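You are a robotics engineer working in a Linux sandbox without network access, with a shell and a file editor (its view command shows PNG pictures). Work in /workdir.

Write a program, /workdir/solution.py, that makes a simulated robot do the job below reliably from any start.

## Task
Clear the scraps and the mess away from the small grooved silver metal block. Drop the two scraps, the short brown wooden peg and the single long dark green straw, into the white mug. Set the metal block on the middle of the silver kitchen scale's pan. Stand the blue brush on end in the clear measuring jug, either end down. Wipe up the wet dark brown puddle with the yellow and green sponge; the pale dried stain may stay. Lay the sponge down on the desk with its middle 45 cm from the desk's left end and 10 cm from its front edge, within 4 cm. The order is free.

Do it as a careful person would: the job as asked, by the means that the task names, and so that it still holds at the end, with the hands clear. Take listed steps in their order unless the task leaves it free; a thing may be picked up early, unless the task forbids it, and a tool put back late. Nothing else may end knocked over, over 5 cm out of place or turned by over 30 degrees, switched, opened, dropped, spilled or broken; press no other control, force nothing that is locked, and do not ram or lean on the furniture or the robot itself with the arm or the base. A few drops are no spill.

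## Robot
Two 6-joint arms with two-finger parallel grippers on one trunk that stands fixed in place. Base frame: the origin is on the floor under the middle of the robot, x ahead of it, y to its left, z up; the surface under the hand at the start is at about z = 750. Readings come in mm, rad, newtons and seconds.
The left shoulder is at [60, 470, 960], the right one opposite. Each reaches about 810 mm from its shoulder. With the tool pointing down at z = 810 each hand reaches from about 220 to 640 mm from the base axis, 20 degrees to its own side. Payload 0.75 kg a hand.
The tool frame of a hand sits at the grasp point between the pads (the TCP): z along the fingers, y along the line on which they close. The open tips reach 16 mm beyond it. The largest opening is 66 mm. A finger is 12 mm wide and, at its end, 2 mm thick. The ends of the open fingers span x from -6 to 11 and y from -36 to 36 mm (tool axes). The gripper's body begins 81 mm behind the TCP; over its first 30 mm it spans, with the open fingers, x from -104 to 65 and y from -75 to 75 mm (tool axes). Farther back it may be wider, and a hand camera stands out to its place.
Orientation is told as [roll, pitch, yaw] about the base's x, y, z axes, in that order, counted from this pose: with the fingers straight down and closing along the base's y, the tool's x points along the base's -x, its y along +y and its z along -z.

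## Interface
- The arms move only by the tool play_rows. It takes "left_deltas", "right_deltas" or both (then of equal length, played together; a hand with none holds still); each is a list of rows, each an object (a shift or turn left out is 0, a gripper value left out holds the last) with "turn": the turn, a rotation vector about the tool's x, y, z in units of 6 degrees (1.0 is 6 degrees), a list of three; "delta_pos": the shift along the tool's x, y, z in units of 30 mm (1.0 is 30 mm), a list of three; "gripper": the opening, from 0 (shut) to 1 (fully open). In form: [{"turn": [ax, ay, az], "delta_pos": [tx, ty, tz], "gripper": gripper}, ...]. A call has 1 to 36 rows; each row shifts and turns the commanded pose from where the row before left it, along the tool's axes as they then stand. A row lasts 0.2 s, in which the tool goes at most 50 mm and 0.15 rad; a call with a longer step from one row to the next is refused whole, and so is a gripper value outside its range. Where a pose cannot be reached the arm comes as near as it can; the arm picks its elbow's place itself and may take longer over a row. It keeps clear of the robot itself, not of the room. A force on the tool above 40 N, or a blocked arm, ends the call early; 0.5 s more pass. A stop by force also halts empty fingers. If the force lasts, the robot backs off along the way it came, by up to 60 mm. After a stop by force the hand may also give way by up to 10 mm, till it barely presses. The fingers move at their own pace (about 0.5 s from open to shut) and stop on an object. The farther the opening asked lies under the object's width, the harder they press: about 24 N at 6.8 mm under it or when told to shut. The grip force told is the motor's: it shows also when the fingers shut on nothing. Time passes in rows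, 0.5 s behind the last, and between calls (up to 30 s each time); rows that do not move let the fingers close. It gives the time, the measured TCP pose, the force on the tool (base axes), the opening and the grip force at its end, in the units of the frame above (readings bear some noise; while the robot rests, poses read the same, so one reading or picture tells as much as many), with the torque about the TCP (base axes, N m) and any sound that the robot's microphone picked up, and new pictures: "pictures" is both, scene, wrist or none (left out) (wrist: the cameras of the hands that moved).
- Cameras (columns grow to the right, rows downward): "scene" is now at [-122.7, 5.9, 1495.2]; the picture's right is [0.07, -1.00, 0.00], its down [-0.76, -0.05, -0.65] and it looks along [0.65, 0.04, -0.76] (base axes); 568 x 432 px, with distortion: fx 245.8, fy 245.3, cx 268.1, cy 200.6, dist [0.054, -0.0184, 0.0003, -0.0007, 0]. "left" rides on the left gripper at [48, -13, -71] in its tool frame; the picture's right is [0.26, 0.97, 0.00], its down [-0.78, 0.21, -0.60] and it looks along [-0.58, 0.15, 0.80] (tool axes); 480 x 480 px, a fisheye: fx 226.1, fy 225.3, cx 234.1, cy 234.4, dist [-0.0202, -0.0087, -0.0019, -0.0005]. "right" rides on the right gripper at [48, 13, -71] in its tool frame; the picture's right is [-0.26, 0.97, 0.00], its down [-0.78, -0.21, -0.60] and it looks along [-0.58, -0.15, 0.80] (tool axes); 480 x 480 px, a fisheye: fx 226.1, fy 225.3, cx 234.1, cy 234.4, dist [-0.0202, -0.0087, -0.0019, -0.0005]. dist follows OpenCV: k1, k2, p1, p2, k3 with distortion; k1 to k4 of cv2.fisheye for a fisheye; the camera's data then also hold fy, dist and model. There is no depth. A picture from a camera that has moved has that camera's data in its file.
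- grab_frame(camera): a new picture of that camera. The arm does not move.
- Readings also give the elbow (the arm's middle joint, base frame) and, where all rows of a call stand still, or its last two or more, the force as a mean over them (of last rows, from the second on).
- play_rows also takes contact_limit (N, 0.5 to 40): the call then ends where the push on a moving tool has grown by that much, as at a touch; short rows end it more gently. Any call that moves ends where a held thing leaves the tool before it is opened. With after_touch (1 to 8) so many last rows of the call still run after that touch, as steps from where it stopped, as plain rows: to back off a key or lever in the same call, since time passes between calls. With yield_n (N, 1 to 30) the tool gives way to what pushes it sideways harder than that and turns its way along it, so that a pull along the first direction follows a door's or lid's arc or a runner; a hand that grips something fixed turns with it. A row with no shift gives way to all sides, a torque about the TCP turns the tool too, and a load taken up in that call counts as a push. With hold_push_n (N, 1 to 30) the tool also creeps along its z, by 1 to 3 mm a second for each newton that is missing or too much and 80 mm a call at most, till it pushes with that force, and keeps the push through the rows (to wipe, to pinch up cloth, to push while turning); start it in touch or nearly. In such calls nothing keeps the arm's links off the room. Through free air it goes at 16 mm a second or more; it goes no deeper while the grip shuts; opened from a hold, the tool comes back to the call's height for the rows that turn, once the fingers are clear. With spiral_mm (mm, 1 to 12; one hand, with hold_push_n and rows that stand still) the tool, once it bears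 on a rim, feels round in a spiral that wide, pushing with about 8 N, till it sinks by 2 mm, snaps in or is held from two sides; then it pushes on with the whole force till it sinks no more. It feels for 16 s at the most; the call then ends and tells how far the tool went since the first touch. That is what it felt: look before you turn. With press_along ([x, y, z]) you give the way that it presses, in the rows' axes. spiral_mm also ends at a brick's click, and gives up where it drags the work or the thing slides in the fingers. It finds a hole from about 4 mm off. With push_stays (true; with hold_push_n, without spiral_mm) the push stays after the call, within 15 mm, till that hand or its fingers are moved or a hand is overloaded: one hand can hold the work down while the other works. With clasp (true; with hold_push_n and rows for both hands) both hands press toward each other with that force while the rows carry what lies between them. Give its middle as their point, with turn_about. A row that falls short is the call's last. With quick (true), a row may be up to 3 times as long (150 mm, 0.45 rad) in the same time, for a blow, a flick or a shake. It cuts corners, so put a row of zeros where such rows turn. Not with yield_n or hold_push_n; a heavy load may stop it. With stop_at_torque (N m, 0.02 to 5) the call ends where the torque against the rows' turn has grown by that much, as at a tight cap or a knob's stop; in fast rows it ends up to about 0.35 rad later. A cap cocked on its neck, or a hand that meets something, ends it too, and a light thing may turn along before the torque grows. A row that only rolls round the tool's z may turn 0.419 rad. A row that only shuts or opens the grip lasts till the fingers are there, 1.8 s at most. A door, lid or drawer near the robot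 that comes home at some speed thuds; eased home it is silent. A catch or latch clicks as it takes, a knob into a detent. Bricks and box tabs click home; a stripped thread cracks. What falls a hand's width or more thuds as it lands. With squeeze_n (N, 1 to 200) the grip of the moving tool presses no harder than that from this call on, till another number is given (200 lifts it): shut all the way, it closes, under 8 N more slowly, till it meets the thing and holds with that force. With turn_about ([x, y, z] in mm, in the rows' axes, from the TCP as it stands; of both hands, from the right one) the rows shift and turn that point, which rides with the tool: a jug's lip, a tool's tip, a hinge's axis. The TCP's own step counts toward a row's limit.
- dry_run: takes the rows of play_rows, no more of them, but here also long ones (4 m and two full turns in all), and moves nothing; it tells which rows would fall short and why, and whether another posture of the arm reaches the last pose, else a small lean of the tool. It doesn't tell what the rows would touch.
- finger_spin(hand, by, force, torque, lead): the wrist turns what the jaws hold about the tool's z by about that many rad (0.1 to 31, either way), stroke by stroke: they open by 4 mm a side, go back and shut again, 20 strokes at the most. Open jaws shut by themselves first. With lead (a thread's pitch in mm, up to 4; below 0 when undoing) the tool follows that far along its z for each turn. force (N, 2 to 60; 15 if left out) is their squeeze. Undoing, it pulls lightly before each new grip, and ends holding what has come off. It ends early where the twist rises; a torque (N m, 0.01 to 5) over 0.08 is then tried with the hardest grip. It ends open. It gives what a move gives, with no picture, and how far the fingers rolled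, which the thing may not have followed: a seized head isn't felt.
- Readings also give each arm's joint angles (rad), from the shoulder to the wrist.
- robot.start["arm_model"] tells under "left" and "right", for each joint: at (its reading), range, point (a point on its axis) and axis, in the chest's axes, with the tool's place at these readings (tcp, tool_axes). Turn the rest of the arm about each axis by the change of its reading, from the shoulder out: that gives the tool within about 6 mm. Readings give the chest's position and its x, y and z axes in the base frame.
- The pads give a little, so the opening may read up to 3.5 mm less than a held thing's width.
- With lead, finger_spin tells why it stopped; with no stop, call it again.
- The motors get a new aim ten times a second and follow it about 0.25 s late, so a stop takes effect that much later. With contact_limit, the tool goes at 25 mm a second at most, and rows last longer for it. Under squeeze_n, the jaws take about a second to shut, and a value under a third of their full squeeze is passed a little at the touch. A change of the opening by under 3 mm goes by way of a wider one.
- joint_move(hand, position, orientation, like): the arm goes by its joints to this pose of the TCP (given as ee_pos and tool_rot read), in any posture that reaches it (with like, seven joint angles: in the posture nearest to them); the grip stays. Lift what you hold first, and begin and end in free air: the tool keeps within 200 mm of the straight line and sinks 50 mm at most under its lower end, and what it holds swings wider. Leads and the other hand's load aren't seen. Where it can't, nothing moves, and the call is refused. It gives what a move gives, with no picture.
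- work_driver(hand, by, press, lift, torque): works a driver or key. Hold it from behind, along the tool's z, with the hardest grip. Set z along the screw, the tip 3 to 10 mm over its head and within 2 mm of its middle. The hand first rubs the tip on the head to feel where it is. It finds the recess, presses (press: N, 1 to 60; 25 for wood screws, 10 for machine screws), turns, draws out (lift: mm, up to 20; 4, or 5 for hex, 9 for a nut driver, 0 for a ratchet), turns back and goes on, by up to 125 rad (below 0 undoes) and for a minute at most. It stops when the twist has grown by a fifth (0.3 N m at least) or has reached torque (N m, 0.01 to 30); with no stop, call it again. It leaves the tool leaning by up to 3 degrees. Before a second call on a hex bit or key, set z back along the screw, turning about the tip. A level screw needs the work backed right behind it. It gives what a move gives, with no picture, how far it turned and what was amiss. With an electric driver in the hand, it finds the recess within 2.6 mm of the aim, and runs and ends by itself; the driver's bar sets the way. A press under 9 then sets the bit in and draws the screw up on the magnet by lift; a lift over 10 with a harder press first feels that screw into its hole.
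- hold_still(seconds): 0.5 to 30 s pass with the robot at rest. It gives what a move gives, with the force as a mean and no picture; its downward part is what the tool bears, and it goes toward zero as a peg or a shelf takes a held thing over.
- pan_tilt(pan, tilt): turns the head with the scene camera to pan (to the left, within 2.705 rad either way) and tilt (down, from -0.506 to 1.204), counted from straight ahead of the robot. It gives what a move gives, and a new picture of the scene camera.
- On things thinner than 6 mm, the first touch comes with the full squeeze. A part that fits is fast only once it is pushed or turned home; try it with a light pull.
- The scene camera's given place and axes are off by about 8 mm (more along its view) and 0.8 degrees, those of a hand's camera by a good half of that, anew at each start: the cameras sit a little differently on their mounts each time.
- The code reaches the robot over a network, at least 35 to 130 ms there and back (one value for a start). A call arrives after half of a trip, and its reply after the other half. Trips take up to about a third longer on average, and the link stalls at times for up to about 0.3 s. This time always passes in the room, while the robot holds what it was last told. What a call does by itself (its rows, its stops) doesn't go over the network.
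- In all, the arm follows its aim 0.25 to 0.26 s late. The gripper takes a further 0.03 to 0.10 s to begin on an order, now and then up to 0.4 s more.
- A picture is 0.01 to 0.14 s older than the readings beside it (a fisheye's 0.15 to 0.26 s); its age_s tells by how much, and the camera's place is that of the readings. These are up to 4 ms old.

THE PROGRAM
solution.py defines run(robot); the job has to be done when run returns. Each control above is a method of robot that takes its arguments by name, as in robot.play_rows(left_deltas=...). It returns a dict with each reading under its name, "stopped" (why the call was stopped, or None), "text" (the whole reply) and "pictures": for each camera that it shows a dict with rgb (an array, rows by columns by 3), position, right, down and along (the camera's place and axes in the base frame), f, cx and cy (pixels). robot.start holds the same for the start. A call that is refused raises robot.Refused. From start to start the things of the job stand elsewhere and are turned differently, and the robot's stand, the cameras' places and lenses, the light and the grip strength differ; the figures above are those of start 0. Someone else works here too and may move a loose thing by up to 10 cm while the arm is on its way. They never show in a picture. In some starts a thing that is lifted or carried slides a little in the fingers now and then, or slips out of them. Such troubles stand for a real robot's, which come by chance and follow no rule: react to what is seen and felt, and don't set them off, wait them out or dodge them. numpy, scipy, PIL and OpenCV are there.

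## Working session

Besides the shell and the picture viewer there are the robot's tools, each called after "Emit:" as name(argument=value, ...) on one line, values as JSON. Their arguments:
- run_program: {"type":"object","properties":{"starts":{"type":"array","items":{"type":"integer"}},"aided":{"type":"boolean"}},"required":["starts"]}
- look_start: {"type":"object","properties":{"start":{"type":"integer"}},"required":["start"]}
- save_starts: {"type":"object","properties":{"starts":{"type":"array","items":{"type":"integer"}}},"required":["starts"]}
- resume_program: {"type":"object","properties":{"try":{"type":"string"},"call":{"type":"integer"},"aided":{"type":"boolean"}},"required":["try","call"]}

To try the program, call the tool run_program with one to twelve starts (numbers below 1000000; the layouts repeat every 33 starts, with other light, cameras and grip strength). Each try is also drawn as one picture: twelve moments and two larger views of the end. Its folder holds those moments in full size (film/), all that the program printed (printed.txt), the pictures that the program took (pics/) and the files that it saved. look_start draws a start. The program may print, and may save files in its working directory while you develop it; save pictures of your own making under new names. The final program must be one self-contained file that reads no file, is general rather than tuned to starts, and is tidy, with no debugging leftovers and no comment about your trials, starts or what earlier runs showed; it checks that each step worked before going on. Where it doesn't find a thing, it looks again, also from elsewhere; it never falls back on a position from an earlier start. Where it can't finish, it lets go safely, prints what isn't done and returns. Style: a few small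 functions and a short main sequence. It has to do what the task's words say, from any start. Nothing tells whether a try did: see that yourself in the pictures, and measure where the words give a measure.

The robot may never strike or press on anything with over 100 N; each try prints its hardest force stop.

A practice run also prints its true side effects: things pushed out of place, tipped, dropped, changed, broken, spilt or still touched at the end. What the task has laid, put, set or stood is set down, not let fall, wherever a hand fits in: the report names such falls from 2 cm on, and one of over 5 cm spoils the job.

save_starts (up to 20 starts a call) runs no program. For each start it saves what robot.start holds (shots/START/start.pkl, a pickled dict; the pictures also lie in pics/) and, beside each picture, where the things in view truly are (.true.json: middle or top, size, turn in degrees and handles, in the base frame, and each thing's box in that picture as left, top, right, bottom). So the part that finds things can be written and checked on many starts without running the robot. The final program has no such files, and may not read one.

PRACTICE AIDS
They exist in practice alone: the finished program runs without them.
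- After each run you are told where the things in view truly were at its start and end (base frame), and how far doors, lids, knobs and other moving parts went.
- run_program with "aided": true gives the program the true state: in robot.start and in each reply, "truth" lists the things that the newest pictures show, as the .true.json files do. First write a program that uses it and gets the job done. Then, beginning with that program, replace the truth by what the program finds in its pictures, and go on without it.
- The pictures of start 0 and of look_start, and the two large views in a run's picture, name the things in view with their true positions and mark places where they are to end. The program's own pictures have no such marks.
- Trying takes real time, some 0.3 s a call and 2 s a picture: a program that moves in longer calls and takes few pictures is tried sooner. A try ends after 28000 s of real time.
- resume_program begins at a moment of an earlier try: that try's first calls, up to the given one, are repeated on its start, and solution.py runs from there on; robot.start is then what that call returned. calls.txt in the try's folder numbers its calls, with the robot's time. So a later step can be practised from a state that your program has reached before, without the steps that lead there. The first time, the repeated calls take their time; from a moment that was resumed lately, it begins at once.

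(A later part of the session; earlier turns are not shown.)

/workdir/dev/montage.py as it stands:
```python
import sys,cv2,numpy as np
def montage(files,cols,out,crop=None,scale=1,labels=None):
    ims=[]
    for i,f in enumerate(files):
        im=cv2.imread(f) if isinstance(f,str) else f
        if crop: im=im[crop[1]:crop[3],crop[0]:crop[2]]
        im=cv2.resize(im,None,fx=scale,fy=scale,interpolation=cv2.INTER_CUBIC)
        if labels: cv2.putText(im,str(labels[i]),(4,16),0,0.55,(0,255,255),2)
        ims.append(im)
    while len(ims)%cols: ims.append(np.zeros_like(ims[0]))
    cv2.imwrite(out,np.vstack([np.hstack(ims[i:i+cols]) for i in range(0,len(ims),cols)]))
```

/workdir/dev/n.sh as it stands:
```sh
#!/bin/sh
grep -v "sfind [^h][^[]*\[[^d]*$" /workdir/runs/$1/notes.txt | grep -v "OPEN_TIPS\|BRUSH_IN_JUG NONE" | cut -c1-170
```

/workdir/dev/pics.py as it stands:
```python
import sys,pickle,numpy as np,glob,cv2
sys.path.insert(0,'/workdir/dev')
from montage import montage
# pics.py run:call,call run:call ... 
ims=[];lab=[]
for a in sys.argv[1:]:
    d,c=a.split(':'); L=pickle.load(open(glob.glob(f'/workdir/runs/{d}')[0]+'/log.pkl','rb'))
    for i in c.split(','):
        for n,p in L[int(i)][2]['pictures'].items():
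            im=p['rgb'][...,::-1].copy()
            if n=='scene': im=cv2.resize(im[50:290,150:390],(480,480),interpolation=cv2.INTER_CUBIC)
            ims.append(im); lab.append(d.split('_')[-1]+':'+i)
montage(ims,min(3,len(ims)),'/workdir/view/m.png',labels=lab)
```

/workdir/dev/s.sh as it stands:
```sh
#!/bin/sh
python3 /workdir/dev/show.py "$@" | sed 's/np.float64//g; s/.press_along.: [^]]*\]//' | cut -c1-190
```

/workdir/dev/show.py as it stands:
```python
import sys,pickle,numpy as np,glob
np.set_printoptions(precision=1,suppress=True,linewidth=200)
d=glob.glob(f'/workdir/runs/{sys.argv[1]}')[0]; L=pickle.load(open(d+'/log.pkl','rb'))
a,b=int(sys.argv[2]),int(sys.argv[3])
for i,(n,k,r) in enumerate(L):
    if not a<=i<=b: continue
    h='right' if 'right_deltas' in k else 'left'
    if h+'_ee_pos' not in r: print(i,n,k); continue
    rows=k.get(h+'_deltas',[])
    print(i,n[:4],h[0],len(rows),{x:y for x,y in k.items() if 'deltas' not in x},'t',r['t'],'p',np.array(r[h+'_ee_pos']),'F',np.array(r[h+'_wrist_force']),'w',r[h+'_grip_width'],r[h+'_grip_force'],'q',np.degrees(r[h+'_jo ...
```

Emit:
run_program(starts=[109,114,102,108,140], aided=true)

```text
start 109: the program ran to its end; ended at 152 s after 91 calls; force stops 0; side effects: dish brush is still touched; sponge was laid on the spill, not wiped over it; picture: runs/030_start109/film.png
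truly, at the start (base frame, mm): dowel middle [414.0, 25.0, 754.0], turned -90.0 degrees; mug middle [471.0, 235.0, 797.0], turned 13.0 degrees; long drinking straw middle [369.0, 218.0, 753.0], turned 20.0 degrees; aluminium offcut middle [405.0, 95.0, 760.0], turned -45.0 degrees; kitchen scale pan top [448.0, -110.0, 768.0], turned -90.0 degrees; dish brush middle [290.0, 60.0, 770.0], turned -90.0 degrees; measuring jug middle [553.0, 68.0, 822.0], turned 6.0 degrees; sponge middle [417.0, 425.0, 766.0]; desk front strip top [390.0, -450.0, 750.0], turned -90.0 degrees; kitchen scale tare button middle [344.0, -165.0, 769.0], slid to -0.0 (shut 0.0, open 2.0); kitchen scale middle [430.0, -110.0, 759.0], turned -90.0 degrees; dial middle [590.0, 250.0, 798.0], turned to 0.0 degrees (shut 0.0, open 355.0); kitchen timer middle [590.0, 250.0, 767.0], turned -90.0 degrees
truly, at the end (base frame, mm): dowel middle [414.0, 25.0, 754.0], turned -90.0 degrees; mug middle [471.0, 235.0, 797.0], turned 13.0 degrees; long drinking straw middle [369.0, 218.0, 753.0], turned 20.0 degrees; aluminium offcut middle [405.0, 95.0, 760.0], turned -45.0 degrees; kitchen scale pan top [448.0, -110.0, 768.0], turned -90.0 degrees; dish brush middle [546.0, 42.0, 1057.0], turned -144.0 degrees; measuring jug middle [553.0, 68.0, 822.0], turned 6.0 degrees; sponge middle [419.0, 419.0, 766.0]; desk front strip top [390.0, -450.0, 750.0], turned -90.0 degrees; dial middle [590.0, 250.0, 798.0], turned to 0.0 degrees (shut 0.0, open 355.0); kitchen timer middle [590.0, 250.0, 767.0], turned -90.0 degrees; kitchen scale tare button middle [344.0, -165.0, 769.0], slid to -0.0 (shut 0.0, open 2.0); kitchen scale middle [430.0, -110.0, 759.0], turned -90.0 degrees; control key middle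 [555.0, -368.0, 770.0], slid to -0.0 (shut 0.0, open 3.0); function key middle [564.0, -392.0, 770.0], slid to -0.0 (shut 0.0, open 3.0)
truly, parts that move: kitchen scale tare button slides from 0 (shut) to 2 (open) mm: -0 at the start, -0 to -0 on the way, -0 at the end; dial turns from 0 (shut) to 355 (open) degrees: 0 at the start, 0 to 0 on the way, 0 at the end; control key slides from 0 (shut) to 3 (open) mm: -0 at the start, -0 to -0 on the way, -0 at the end; function key slides from 0 (shut) to 3 (open) mm: -0 at the start, -0 to -0 on the way, -0 at the end; alt key slides from 0 (shut) to 3 (open) mm: -0 at the start, -0 to -0 on the way, -0 at the end; top desk pedestal drawer slides from 0 (shut) to 455 (open) mm: 0 at the start, 0 to 0 on the way, 0 at the end
#41 held 40.1
#84 look [ 539.4   62.3 1143.9  100.   -75.4    0. ]
#87 look [ 511.7   89.6 1121.3  100.   -75.4    0. ]
#90 look [ 548.8   45.3 1138.5  100.   -75.4    0. ]

start 114: the program ran to its end; ended at 146 s after 86 calls; force stops 0; side effects: dish brush is still touched; sponge was laid on the spill, not wiped over it; dish brush does not stay where it was left; picture: runs/030_start114/film.png
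truly, at the start (base frame, mm): dowel middle [414.0, 25.0, 754.0], turned -90.0 degrees; mug middle [476.0, 307.0, 797.0], turned 171.0 degrees; long drinking straw middle [369.0, 218.0, 753.0], turned 20.0 degrees; aluminium offcut middle [432.0, 85.0, 760.0], turned -174.0 degrees; kitchen scale pan top [448.0, -110.0, 768.0], turned -90.0 degrees; dish brush middle [290.0, 60.0, 770.0], turned -90.0 degrees; measuring jug middle [574.0, 89.0, 822.0], turned -77.0 degrees; sponge middle [393.0, 423.0, 766.0]; desk front strip top [390.0, -450.0, 750.0], turned -90.0 degrees; kitchen scale tare button middle [344.0, -165.0, 769.0], slid to -0.0 (shut 0.0, open 2.0); kitchen scale middle [430.0, -110.0, 759.0], turned -90.0 degrees; dial middle [590.0, 250.0, 798.0], turned to 0.0 degrees (shut 0.0, open 355.0); kitchen timer middle [590.0, 250.0, 767.0], turned -90.0 degrees
truly, at the end (base frame, mm): dowel middle [414.0, 25.0, 754.0], turned -90.0 degrees; mug middle [476.0, 307.0, 797.0], turned 171.0 degrees; long drinking straw middle [369.0, 218.0, 753.0], turned 20.0 degrees; aluminium offcut middle [432.0, 85.0, 760.0], turned -174.0 degrees; kitchen scale pan top [448.0, -110.0, 768.0], turned -90.0 degrees; dish brush middle [561.0, 81.0, 1061.0], turned 178.0 degrees; measuring jug middle [574.0, 89.0, 822.0], turned -77.0 degrees; sponge middle [399.0, 421.0, 766.0]; desk front strip top [390.0, -450.0, 750.0], turned -90.0 degrees; dial middle [590.0, 250.0, 798.0], turned to 0.0 degrees (shut 0.0, open 355.0); kitchen timer middle [590.0, 250.0, 767.0], turned -90.0 degrees; short stirring straw middle [738.0, 238.0, 794.0], turned -90.0 degrees; short stirring straw middle [738.0, 262.0, 794.0], turned -90.0 degrees; short stirring straw middle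 [762.0, 238.0, 794.0], turned -90.0 degrees; kitchen scale tare button middle [344.0, -165.0, 769.0], slid to -0.0 (shut 0.0, open 2.0); short stirring straw middle [762.0, 262.0, 794.0], turned -90.0 degrees
truly, parts that move: kitchen scale tare button slides from 0 (shut) to 2 (open) mm: -0 at the start, -0 to -0 on the way, -0 at the end; dial turns from 0 (shut) to 355 (open) degrees: 0 at the start, 0 to 0 on the way, 0 at the end; control key slides from 0 (shut) to 3 (open) mm: -0 at the start, -0 to -0 on the way, -0 at the end; function key slides from 0 (shut) to 3 (open) mm: -0 at the start, -0 to -0 on the way, -0 at the end; alt key slides from 0 (shut) to 3 (open) mm: -0 at the start, -0 to -0 on the way, -0 at the end; top desk pedestal drawer slides from 0 (shut) to 455 (open) mm: 0 at the start, 0 to 0 on the way, 0 at the end
#37 held 37.8
#79 look [ 572.6   98.7 1150.6  100.   -75.4    0. ]
#82 look [ 553.9  127.  1116.3  100.   -75.4    0. ]
#85 look [ 565.8   87.7 1147.6  100.   -75.4    0. ]

start 102: the program ran to its end; ended at 149 s after 71 calls; force stops 0; side effects: dish brush is still touched; sponge was laid on the spill, not wiped over it; dish brush does not stay where it was left; picture: runs/030_start102/film.png
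truly, at the start (base frame, mm): dowel middle [414.0, -25.0, 754.0], turned -90.0 degrees; mug middle [484.0, 216.0, 797.0], turned -85.0 degrees; long drinking straw middle [369.0, 168.0, 753.0], turned 20.0 degrees; aluminium offcut middle [425.0, 39.0, 760.0], turned -160.0 degrees; kitchen scale pan top [448.0, -160.0, 768.0], turned -90.0 degrees; dish brush middle [290.0, 10.0, 770.0], turned -90.0 degrees; measuring jug middle [603.0, 72.0, 822.0], turned -177.0 degrees; sponge middle [437.0, 352.0, 766.0]; desk front strip top [390.0, -500.0, 750.0], turned -90.0 degrees; kitchen scale tare button middle [344.0, -215.0, 769.0], slid to -0.0 (shut 0.0, open 2.0); kitchen scale middle [430.0, -160.0, 759.0], turned -90.0 degrees; dial middle [590.0, 200.0, 798.0], turned to 0.0 degrees (shut 0.0, open 355.0)
truly, at the end (base frame, mm): dowel middle [414.0, -25.0, 754.0], turned -90.0 degrees; mug middle [484.0, 216.0, 797.0], turned -85.0 degrees; long drinking straw middle [369.0, 168.0, 753.0], turned 20.0 degrees; aluminium offcut middle [425.0, 39.0, 760.0], turned -160.0 degrees; kitchen scale pan top [448.0, -160.0, 768.0], turned -90.0 degrees; dish brush middle [615.0, 58.0, 1069.0], turned -34.0 degrees; measuring jug middle [603.0, 72.0, 822.0], turned -177.0 degrees; sponge middle [417.0, 390.0, 783.0]; desk front strip top [390.0, -500.0, 750.0], turned -90.0 degrees; dial middle [590.0, 200.0, 798.0], turned to 0.0 degrees (shut 0.0, open 355.0); kitchen scale tare button middle [344.0, -215.0, 769.0], slid to -0.0 (shut 0.0, open 2.0); kitchen timer middle [590.0, 200.0, 767.0], turned -90.0 degrees; straw pot middle [750.0, 200.0, 780.0], turned -90.0 degrees; control key middle [555.0, -418.0, 770.0], slid to -0.0 (shut 0.0, open 3.0);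 function key middle [564.0, -442.0, 770.0], slid to -0.0 (shut 0.0, open 3.0); alt key middle [572.0, -465.0, 770.0], slid to -0.0 (shut 0.0, open 3.0)
truly, parts that move: kitchen scale tare button slides from 0 (shut) to 2 (open) mm: -0 at the start, -0 to -0 on the way, -0 at the end; dial turns from 0 (shut) to 355 (open) degrees: 0 at the start, 0 to 0 on the way, 0 at the end; control key slides from 0 (shut) to 3 (open) mm: -0 at the start, -0 to -0 on the way, -0 at the end; function key slides from 0 (shut) to 3 (open) mm: -0 at the start, -0 to -0 on the way, -0 at the end; alt key slides from 0 (shut) to 3 (open) mm: -0 at the start, -0 to -0 on the way, -0 at the end; shift key slides from 0 (shut) to 3 (open) mm: -0 at the start, -0 to -0 on the way, -0 at the end; top desk pedestal drawer slides from 0 (shut) to 455 (open) mm: 0 at the start, 0 to 0 on the way, 0 at the end
#31 the left hand's camera does not show the thing where it was
#64 look [ 619.9   76.9 1146.6  120.   -75.4    0. ]
#67 look [ 603.1   96.4 1114.5  120.   -75.4    0. ]
#70 look [ 606.    66.8 1154.2  120.   -75.4    0. ]

start 108: the program ran to its end; ended at 145 s after 87 calls; force stops 0; side effects: dish brush is still touched; sponge was laid on the spill, not wiped over it; dish brush does not stay where it was left; picture: runs/030_start108/film.png
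truly, at the start (base frame, mm): dowel middle [364.0, 25.0, 754.0], turned -90.0 degrees; mug middle [428.0, 266.0, 797.0], turned 1.0 degrees; long drinking straw middle [319.0, 218.0, 753.0], turned 20.0 degrees; aluminium offcut middle [428.0, 27.0, 760.0], turned 71.0 degrees; kitchen scale pan top [398.0, -110.0, 768.0], turned -90.0 degrees; dish brush middle [240.0, 60.0, 770.0], turned -90.0 degrees; measuring jug middle [560.0, 104.0, 822.0], turned 175.0 degrees; sponge middle [300.0, 458.0, 766.0]; desk front strip top [340.0, -450.0, 750.0], turned -90.0 degrees; kitchen scale tare button middle [294.0, -165.0, 769.0], slid to -0.0 (shut 0.0, open 2.0); kitchen scale middle [380.0, -110.0, 759.0], turned -90.0 degrees; dial middle [540.0, 250.0, 798.0], turned to 0.0 degrees (shut 0.0, open 355.0); kitchen timer middle [540.0, 250.0, 767.0], turned -90.0 degrees
truly, at the end (base frame, mm): dowel middle [364.0, 25.0, 754.0], turned -90.0 degrees; mug middle [428.0, 266.0, 797.0], turned 1.0 degrees; long drinking straw middle [319.0, 218.0, 753.0], turned 20.0 degrees; aluminium offcut middle [428.0, 27.0, 760.0], turned 71.0 degrees; kitchen scale pan top [398.0, -110.0, 768.0], turned -90.0 degrees; dish brush middle [576.0, 77.0, 1058.0], turned -87.0 degrees; measuring jug middle [560.0, 104.0, 822.0], turned 175.0 degrees; sponge middle [300.0, 455.0, 766.0]; desk front strip top [340.0, -450.0, 750.0], turned -90.0 degrees; dial middle [540.0, 250.0, 798.0], turned to 0.0 degrees (shut 0.0, open 355.0); control key middle [505.0, -368.0, 770.0], slid to -0.0 (shut 0.0, open 3.0); function key middle [514.0, -392.0, 770.0], slid to -0.0 (shut 0.0, open 3.0); kitchen timer middle [540.0, 250.0, 767.0], turned -90.0 degrees; alt key middle [522.0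, -415.0, 770.0], slid to -0.0 (shut 0.0, open 3.0); shift key middle [525.0, -368.0, 771.0], slid to -0.0 (shut 0.0, open 3.0); letter z key middle [536.0, -397.0, 771.0], slid to -0.0 (shut 0.0, open 3.0)
truly, parts that move: kitchen scale tare button slides from 0 (shut) to 2 (open) mm: -0 at the start, -0 to -0 on the way, -0 at the end; dial turns from 0 (shut) to 355 (open) degrees: 0 at the start, 0 to 0 on the way, 0 at the end; control key slides from 0 (shut) to 3 (open) mm: -0 at the start, -0 to -0 on the way, -0 at the end; function key slides from 0 (shut) to 3 (open) mm: -0 at the start, -0 to -0 on the way, -0 at the end; alt key slides from 0 (shut) to 3 (open) mm: -0 at the start, -0 to -0 on the way, -0 at the end; shift key slides from 0 (shut) to 3 (open) mm: -0 at the start, -0 to -0 on the way, -0 at the end; letter z key slides from 0 (shut) to 3 (open) mm: -0 at the start, -0 to -0 on the way, -0 at the end; letter x key slides from 0 (shut) to 3 (open) mm: -0 at the start, -0 to -0 on the way, -0 at the end
#40 held 40.3
#80 look [ 576.    92.2 1137.5  100.   -80.7    0. ]
#83 look [ 544.   119.5 1122.1  100.   -80.7    0. ]
#86 look [ 574.5   77.6 1142.   100.   -80.7    0. ]

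start 140: the program ran to its end; ended at 135 s after 85 calls; force stops 0; side effects: dish brush is still touched; sponge was laid on the spill, not wiped over it; dish brush does not stay where it was left; picture: runs/030_start140/film.png
truly, at the start (base frame, mm): dowel middle [364.0, 25.0, 754.0], turned -90.0 degrees; mug middle [425.0, 244.0, 797.0], turned -177.0 degrees; long drinking straw middle [319.0, 218.0, 753.0], turned 20.0 degrees; aluminium offcut middle [363.0, 77.0, 760.0], turned -146.0 degrees; kitchen scale pan top [398.0, -110.0, 768.0], turned -90.0 degrees; dish brush middle [240.0, 60.0, 770.0], turned -90.0 degrees; measuring jug middle [493.0, 91.0, 822.0], turned -106.0 degrees; sponge middle [488.0, 364.0, 766.0]; desk front strip top [340.0, -450.0, 750.0], turned -90.0 degrees; dial middle [540.0, 250.0, 798.0], turned to 0.0 degrees (shut 0.0, open 355.0); kitchen timer middle [540.0, 250.0, 767.0], turned -90.0 degrees; function key middle [514.0, -392.0, 770.0], slid to -0.0 (shut 0.0, open 3.0); alt key middle [522.0, -415.0, 770.0], slid to -0.0 (shut 0.0, open 3.0)
truly, at the end (base frame, mm): dowel middle [364.0, 25.0, 754.0], turned -90.0 degrees; mug middle [425.0, 244.0, 797.0], turned -177.0 degrees; long drinking straw middle [319.0, 218.0, 753.0], turned 20.0 degrees; aluminium offcut middle [363.0, 77.0, 760.0], turned -146.0 degrees; kitchen scale pan top [398.0, -110.0, 768.0], turned -90.0 degrees; dish brush middle [510.0, 75.0, 1056.0], turned -150.0 degrees; measuring jug middle [493.0, 91.0, 822.0], turned -106.0 degrees; sponge middle [487.0, 382.0, 766.0]; desk front strip top [340.0, -450.0, 750.0], turned -90.0 degrees; dial middle [540.0, 250.0, 798.0], turned to 0.0 degrees (shut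 0.0, open 355.0); kitchen timer middle [540.0, 250.0, 767.0], turned -90.0 degrees; control key middle [505.0, -368.0, 770.0], slid to -0.0 (shut 0.0, open 3.0); function key middle [514.0, -392.0, 770.0], slid to -0.0 (shut 0.0, open 3.0); alt key middle [522.0, -415.0, 770.0], slid to -0.0 (shut 0.0, open 3.0); shift key middle [525.0, -368.0, 771.0], slid to -0.0 (shut 0.0, open 3.0); kitchen scale tare button middle [294.0, -165.0, 769.0], slid to -0.0 (shut 0.0, open 2.0)
truly, parts that move: dial turns from 0 (shut) to 355 (open) degrees: 0 at the start, 0 to 0 on the way, 0 at the end; function key slides from 0 (shut) to 3 (open) mm: -0 at the start, -0 to -0 on the way, -0 at the end; alt key slides from 0 (shut) to 3 (open) mm: -0 at the start, -0 to -0 on the way, -0 at the end; control key slides from 0 (shut) to 3 (open) mm: -0 at the start, -0 to -0 on the way, -0 at the end; shift key slides from 0 (shut) to 3 (open) mm: -0 at the start, -0 to -0 on the way, -0 at the end; kitchen scale tare button slides from 0 (shut) to 2 (open) mm: -0 at the start, -0 to -0 on the way, -0 at the end; space key slides from 0 (shut) to 3 (open) mm: -0 at the start, -0 to -0 on the way, -0 at the end; caps lock key slides from 0 (shut) to 3 (open) mm: -0 at the start, -0 to -0 on the way, -0 at the end
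#36 held 36.0
#78 look [ 497.5  103.2 1148.5   90.   -81.     0. ]
#81 look [ 468.1  129.8 1125.2   90.   -81.     0. ]
#84 look [ 514.1   79.5 1134.7   90.   -81.     0. ]
```

```bash
cd /workdir; python dev/pics.py 030_start109:84,87 030_start114:79 030_start102:64,70 030_start108:80,86 030_start140:78,81; dev/n.sh 030_start102 | head -24; dev/s.sh 030_start102 10 26;  grep share runs/030*/notes.txt
```

```text
   #3 wet 193 [316. 234.] [364. 279.]
#3 SURVEY t 8.0 ['block', 'brush', 'peg', 'sponge', 'straw'] wet 193
   plan left -63.02 [457.5 355.6 769.7  18.4  -5.    0. ] room -20.28 [  0.   0.  -5. -28.]
   plan right -inf [461.2 356.8 768.2  18.4 -20.    0. ] room -22.09 [  0.   0. -20. -28.]
   plan left -73.0 [506.2 356.8 768.2  18.4 -20.    0. ] room -22.14 [  0.   0. -20. -28.]
   plan left -19.42 [500.2 379.3 768.2  18.4 -20.    0. ] room -4.3 [  0.   0. -20. -28.]
   plan left 15.99 [483.7 395.8 768.2  18.4 -20.    0. ] room 7.49 [  0.   0. -20. -28.]
   plan left 31.43 [456.1 400.2 770.   18.4   0.    0. ] room 12.0 [  0.   0.   0. -28.]
   plan left 32.31 [432.3 393.7 770.2  18.4   5.    0. ] room 14.44 [  0.   0.   5. -28.]
   plan left 14.66 [415.8 377.2 770.2  18.4   5.    0. ] room 5.62 [  0.   0.   5. -28.]
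   plan left -21.15 [384.3 403.2 768.2 198.4 -20.    0. ] room -0.59 [  0. 180. -20. -28.]
   plan left -41.54 [390.3 380.7 768.2 198.4 -20.    0. ] room -8.17 [  0. 180. -20. -28.]
   plan left -91.91 [406.8 364.2 768.2 198.4 -20.    0. ] room -25.72 [  0. 180. -20. -28.]
   plan left -139.26 [430.5 358.6 768.8 198.4 -15.    0. ] room -43.75 [  0. 180. -15. -28.]
   plan left -142.72 [460.3 367.  770.2  18.4   5.    0. ] room -46.85 [ 0.  0.  5. 28.]
   plan left -115.12 [479.4 384.3 769.7  18.4  -5.    0. ] room -37.68 [ 0.  0. -5. 28.]
   plan left -14.81 [536.2 356.8 768.2  18.4 -20.    0. ] room -2.72 [  0.   0. -20. -28.]
   plan left 30.43 [524.9 393.9 768.8  18.4 -15.    0. ] room 15.43 [  0.   0. -15. -28.]
   plan left 37.68 [498.7 421.8 768.2  18.4 -20.    0. ] room 24.11 [  0.   0. -20. -28.]
   plan left 47.45 [456.1 430.2 770.   18.4   0.    0. ] room 27.93 [  0.   0.   0. -28.]
   plan left 49.47 [418.6 420.1 770.   18.4   0.    0. ] room 30.67 [  0.   0.   0. -28.]
   plan left 35.1 [389.9 392.2 770.2  18.4   5.    0. ] room 17.27 [  0.   0.   5. -28.]
   plan left 31.07 [381.1 355.2 770.   18.4   0.    0. ] room 11.83 [  0.   0.   0. -28.]
   plan left 19.1 [364.4 365.7 768.2 198.4 -20.    0. ] room 15.5 [  0. 180. -20. -28.]
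10 play l 1 {} t 32.6 p [430.4 351.5 874.2] F [13.6 -4.5 -0.6] w 66.0 0.1 q [ 17.  16. 106.   1.  59. -62.] 
11 play l 5 {} t 34.2 p [433.4 350.4 814.5] F [ 4.7 -1.9  7.1] w 66.0 0.1 q [ 17.  22. 110.   1.  48. -62.] 
12 grab_frame {'camera': 'left'}
13 play l 3 {'squeeze_n': 200} t 37.0 p [432.7 350.4 812. ] F [-1.   0.3  2.4] w 0.0 16.9 q [ 17.  22. 110.   1.  47. -62.] 
14 play l 1 {} t 37.8 p [432.8 353.7 804.7] F [-3.5  0.6  4.9] w 0.0 17.1 q [ 17.  23. 110.   1.  46. -63.] 
15 play l 10 {'hold_push_n': 5, } t 40.4 p [436.1 353.2 790.3] F [ 2.2 -1.2 10.1] w 0.0 17.3 q [ 17.  25. 110.   1.  43. -63.] 
16 play l 10 {'hold_push_n': 5, } t 43.0 p [435.8 353.2 787.3] F [-0.6  0.9 10.2] w 0.0 17.5 q [ 17.  26. 111.   1.  43. -63.] 
17 play l 9 {'hold_push_n': 5, } t 45.5 p [420.2 388.3 778.4] F [12.8 -4.4 14. ] w 0.0 17.2 q [ 12.  24. 117.   1.  37. -68.] 
18 play l 3 {} t 46.7 p [404.3 393.6 818.4] F [-0.1  1.2 -9.5] w 0.0 17.0 q [ 12.  17. 118.   1.  47. -68.] 
19 play l 2 {} t 47.7 p [404.9 393.4 849. ] F [ -2.9  -0.8 -11.2] w 0.0 17.8 q [ 12.  13. 116.   1.  53. -68.] 
20 play l 14 {} t 51.1 p [ 240.4  606.2 1061.7] F [ 0.9  0.6 -9.9] w 0.0 17.4 q [-38. -24. 113.   1.  92. -39.] 
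21 pan_ l 0 {'pan': 0.3, 'tilt': 0.92} t 52.2 p [ 240.   606.8 1062.7] F [ 2.8 -0.1 -9.6] w 0.0 17.0 q [-38. -24. 113.   1.  92. -39.] 
22 pan_ l 0 {'pan': 0.6, 'tilt': 0.8} t 60.0 p [ 240.3  607.2 1065. ] F [ 4.   1.8 -5. ] w 0.0 16.8 q [-38. -24. 113.   1.  93. -39.] 
23 pan_ l 0 {'pan': 0.0, 'tilt': 1.05} t 62.9 p [ 240.3  607.3 1065.5] F [ 2.9  2.7 -2.7] w 0.0 17.4 q [-38. -24. 113.   1.  93. -39.] 
24 play l 23 {} t 69.6 p [ 306.6  409.3 1010.9] F [-10.    3.   -3.8] w 0.0 17.0 q [ 13. -19. 119.   1.  80. 148.] 
25 grab_frame {'camera': 'left'}
26 play l 23 {} t 75.0 p [ 238.6  605.3 1066.8] F [ -7.8  -6.9 -10.5] w 0.0 17.2 q [-38. -25. 113.   1.  92. -38.] 
runs/030_start108/notes.txt:   #51 share 11.46
runs/030_start108/notes.txt:   #53 share 4.86
runs/030_start109/notes.txt:   #54 share 8.99
runs/030_start109/notes.txt:   #56 share 4.63
runs/030_start114/notes.txt:   #48 share 9.16
runs/030_start114/notes.txt:   #50 share 5.0
runs/030_start140/notes.txt:   #48 share 6.94
runs/030_start140/notes.txt:   #50 share 4.68
```

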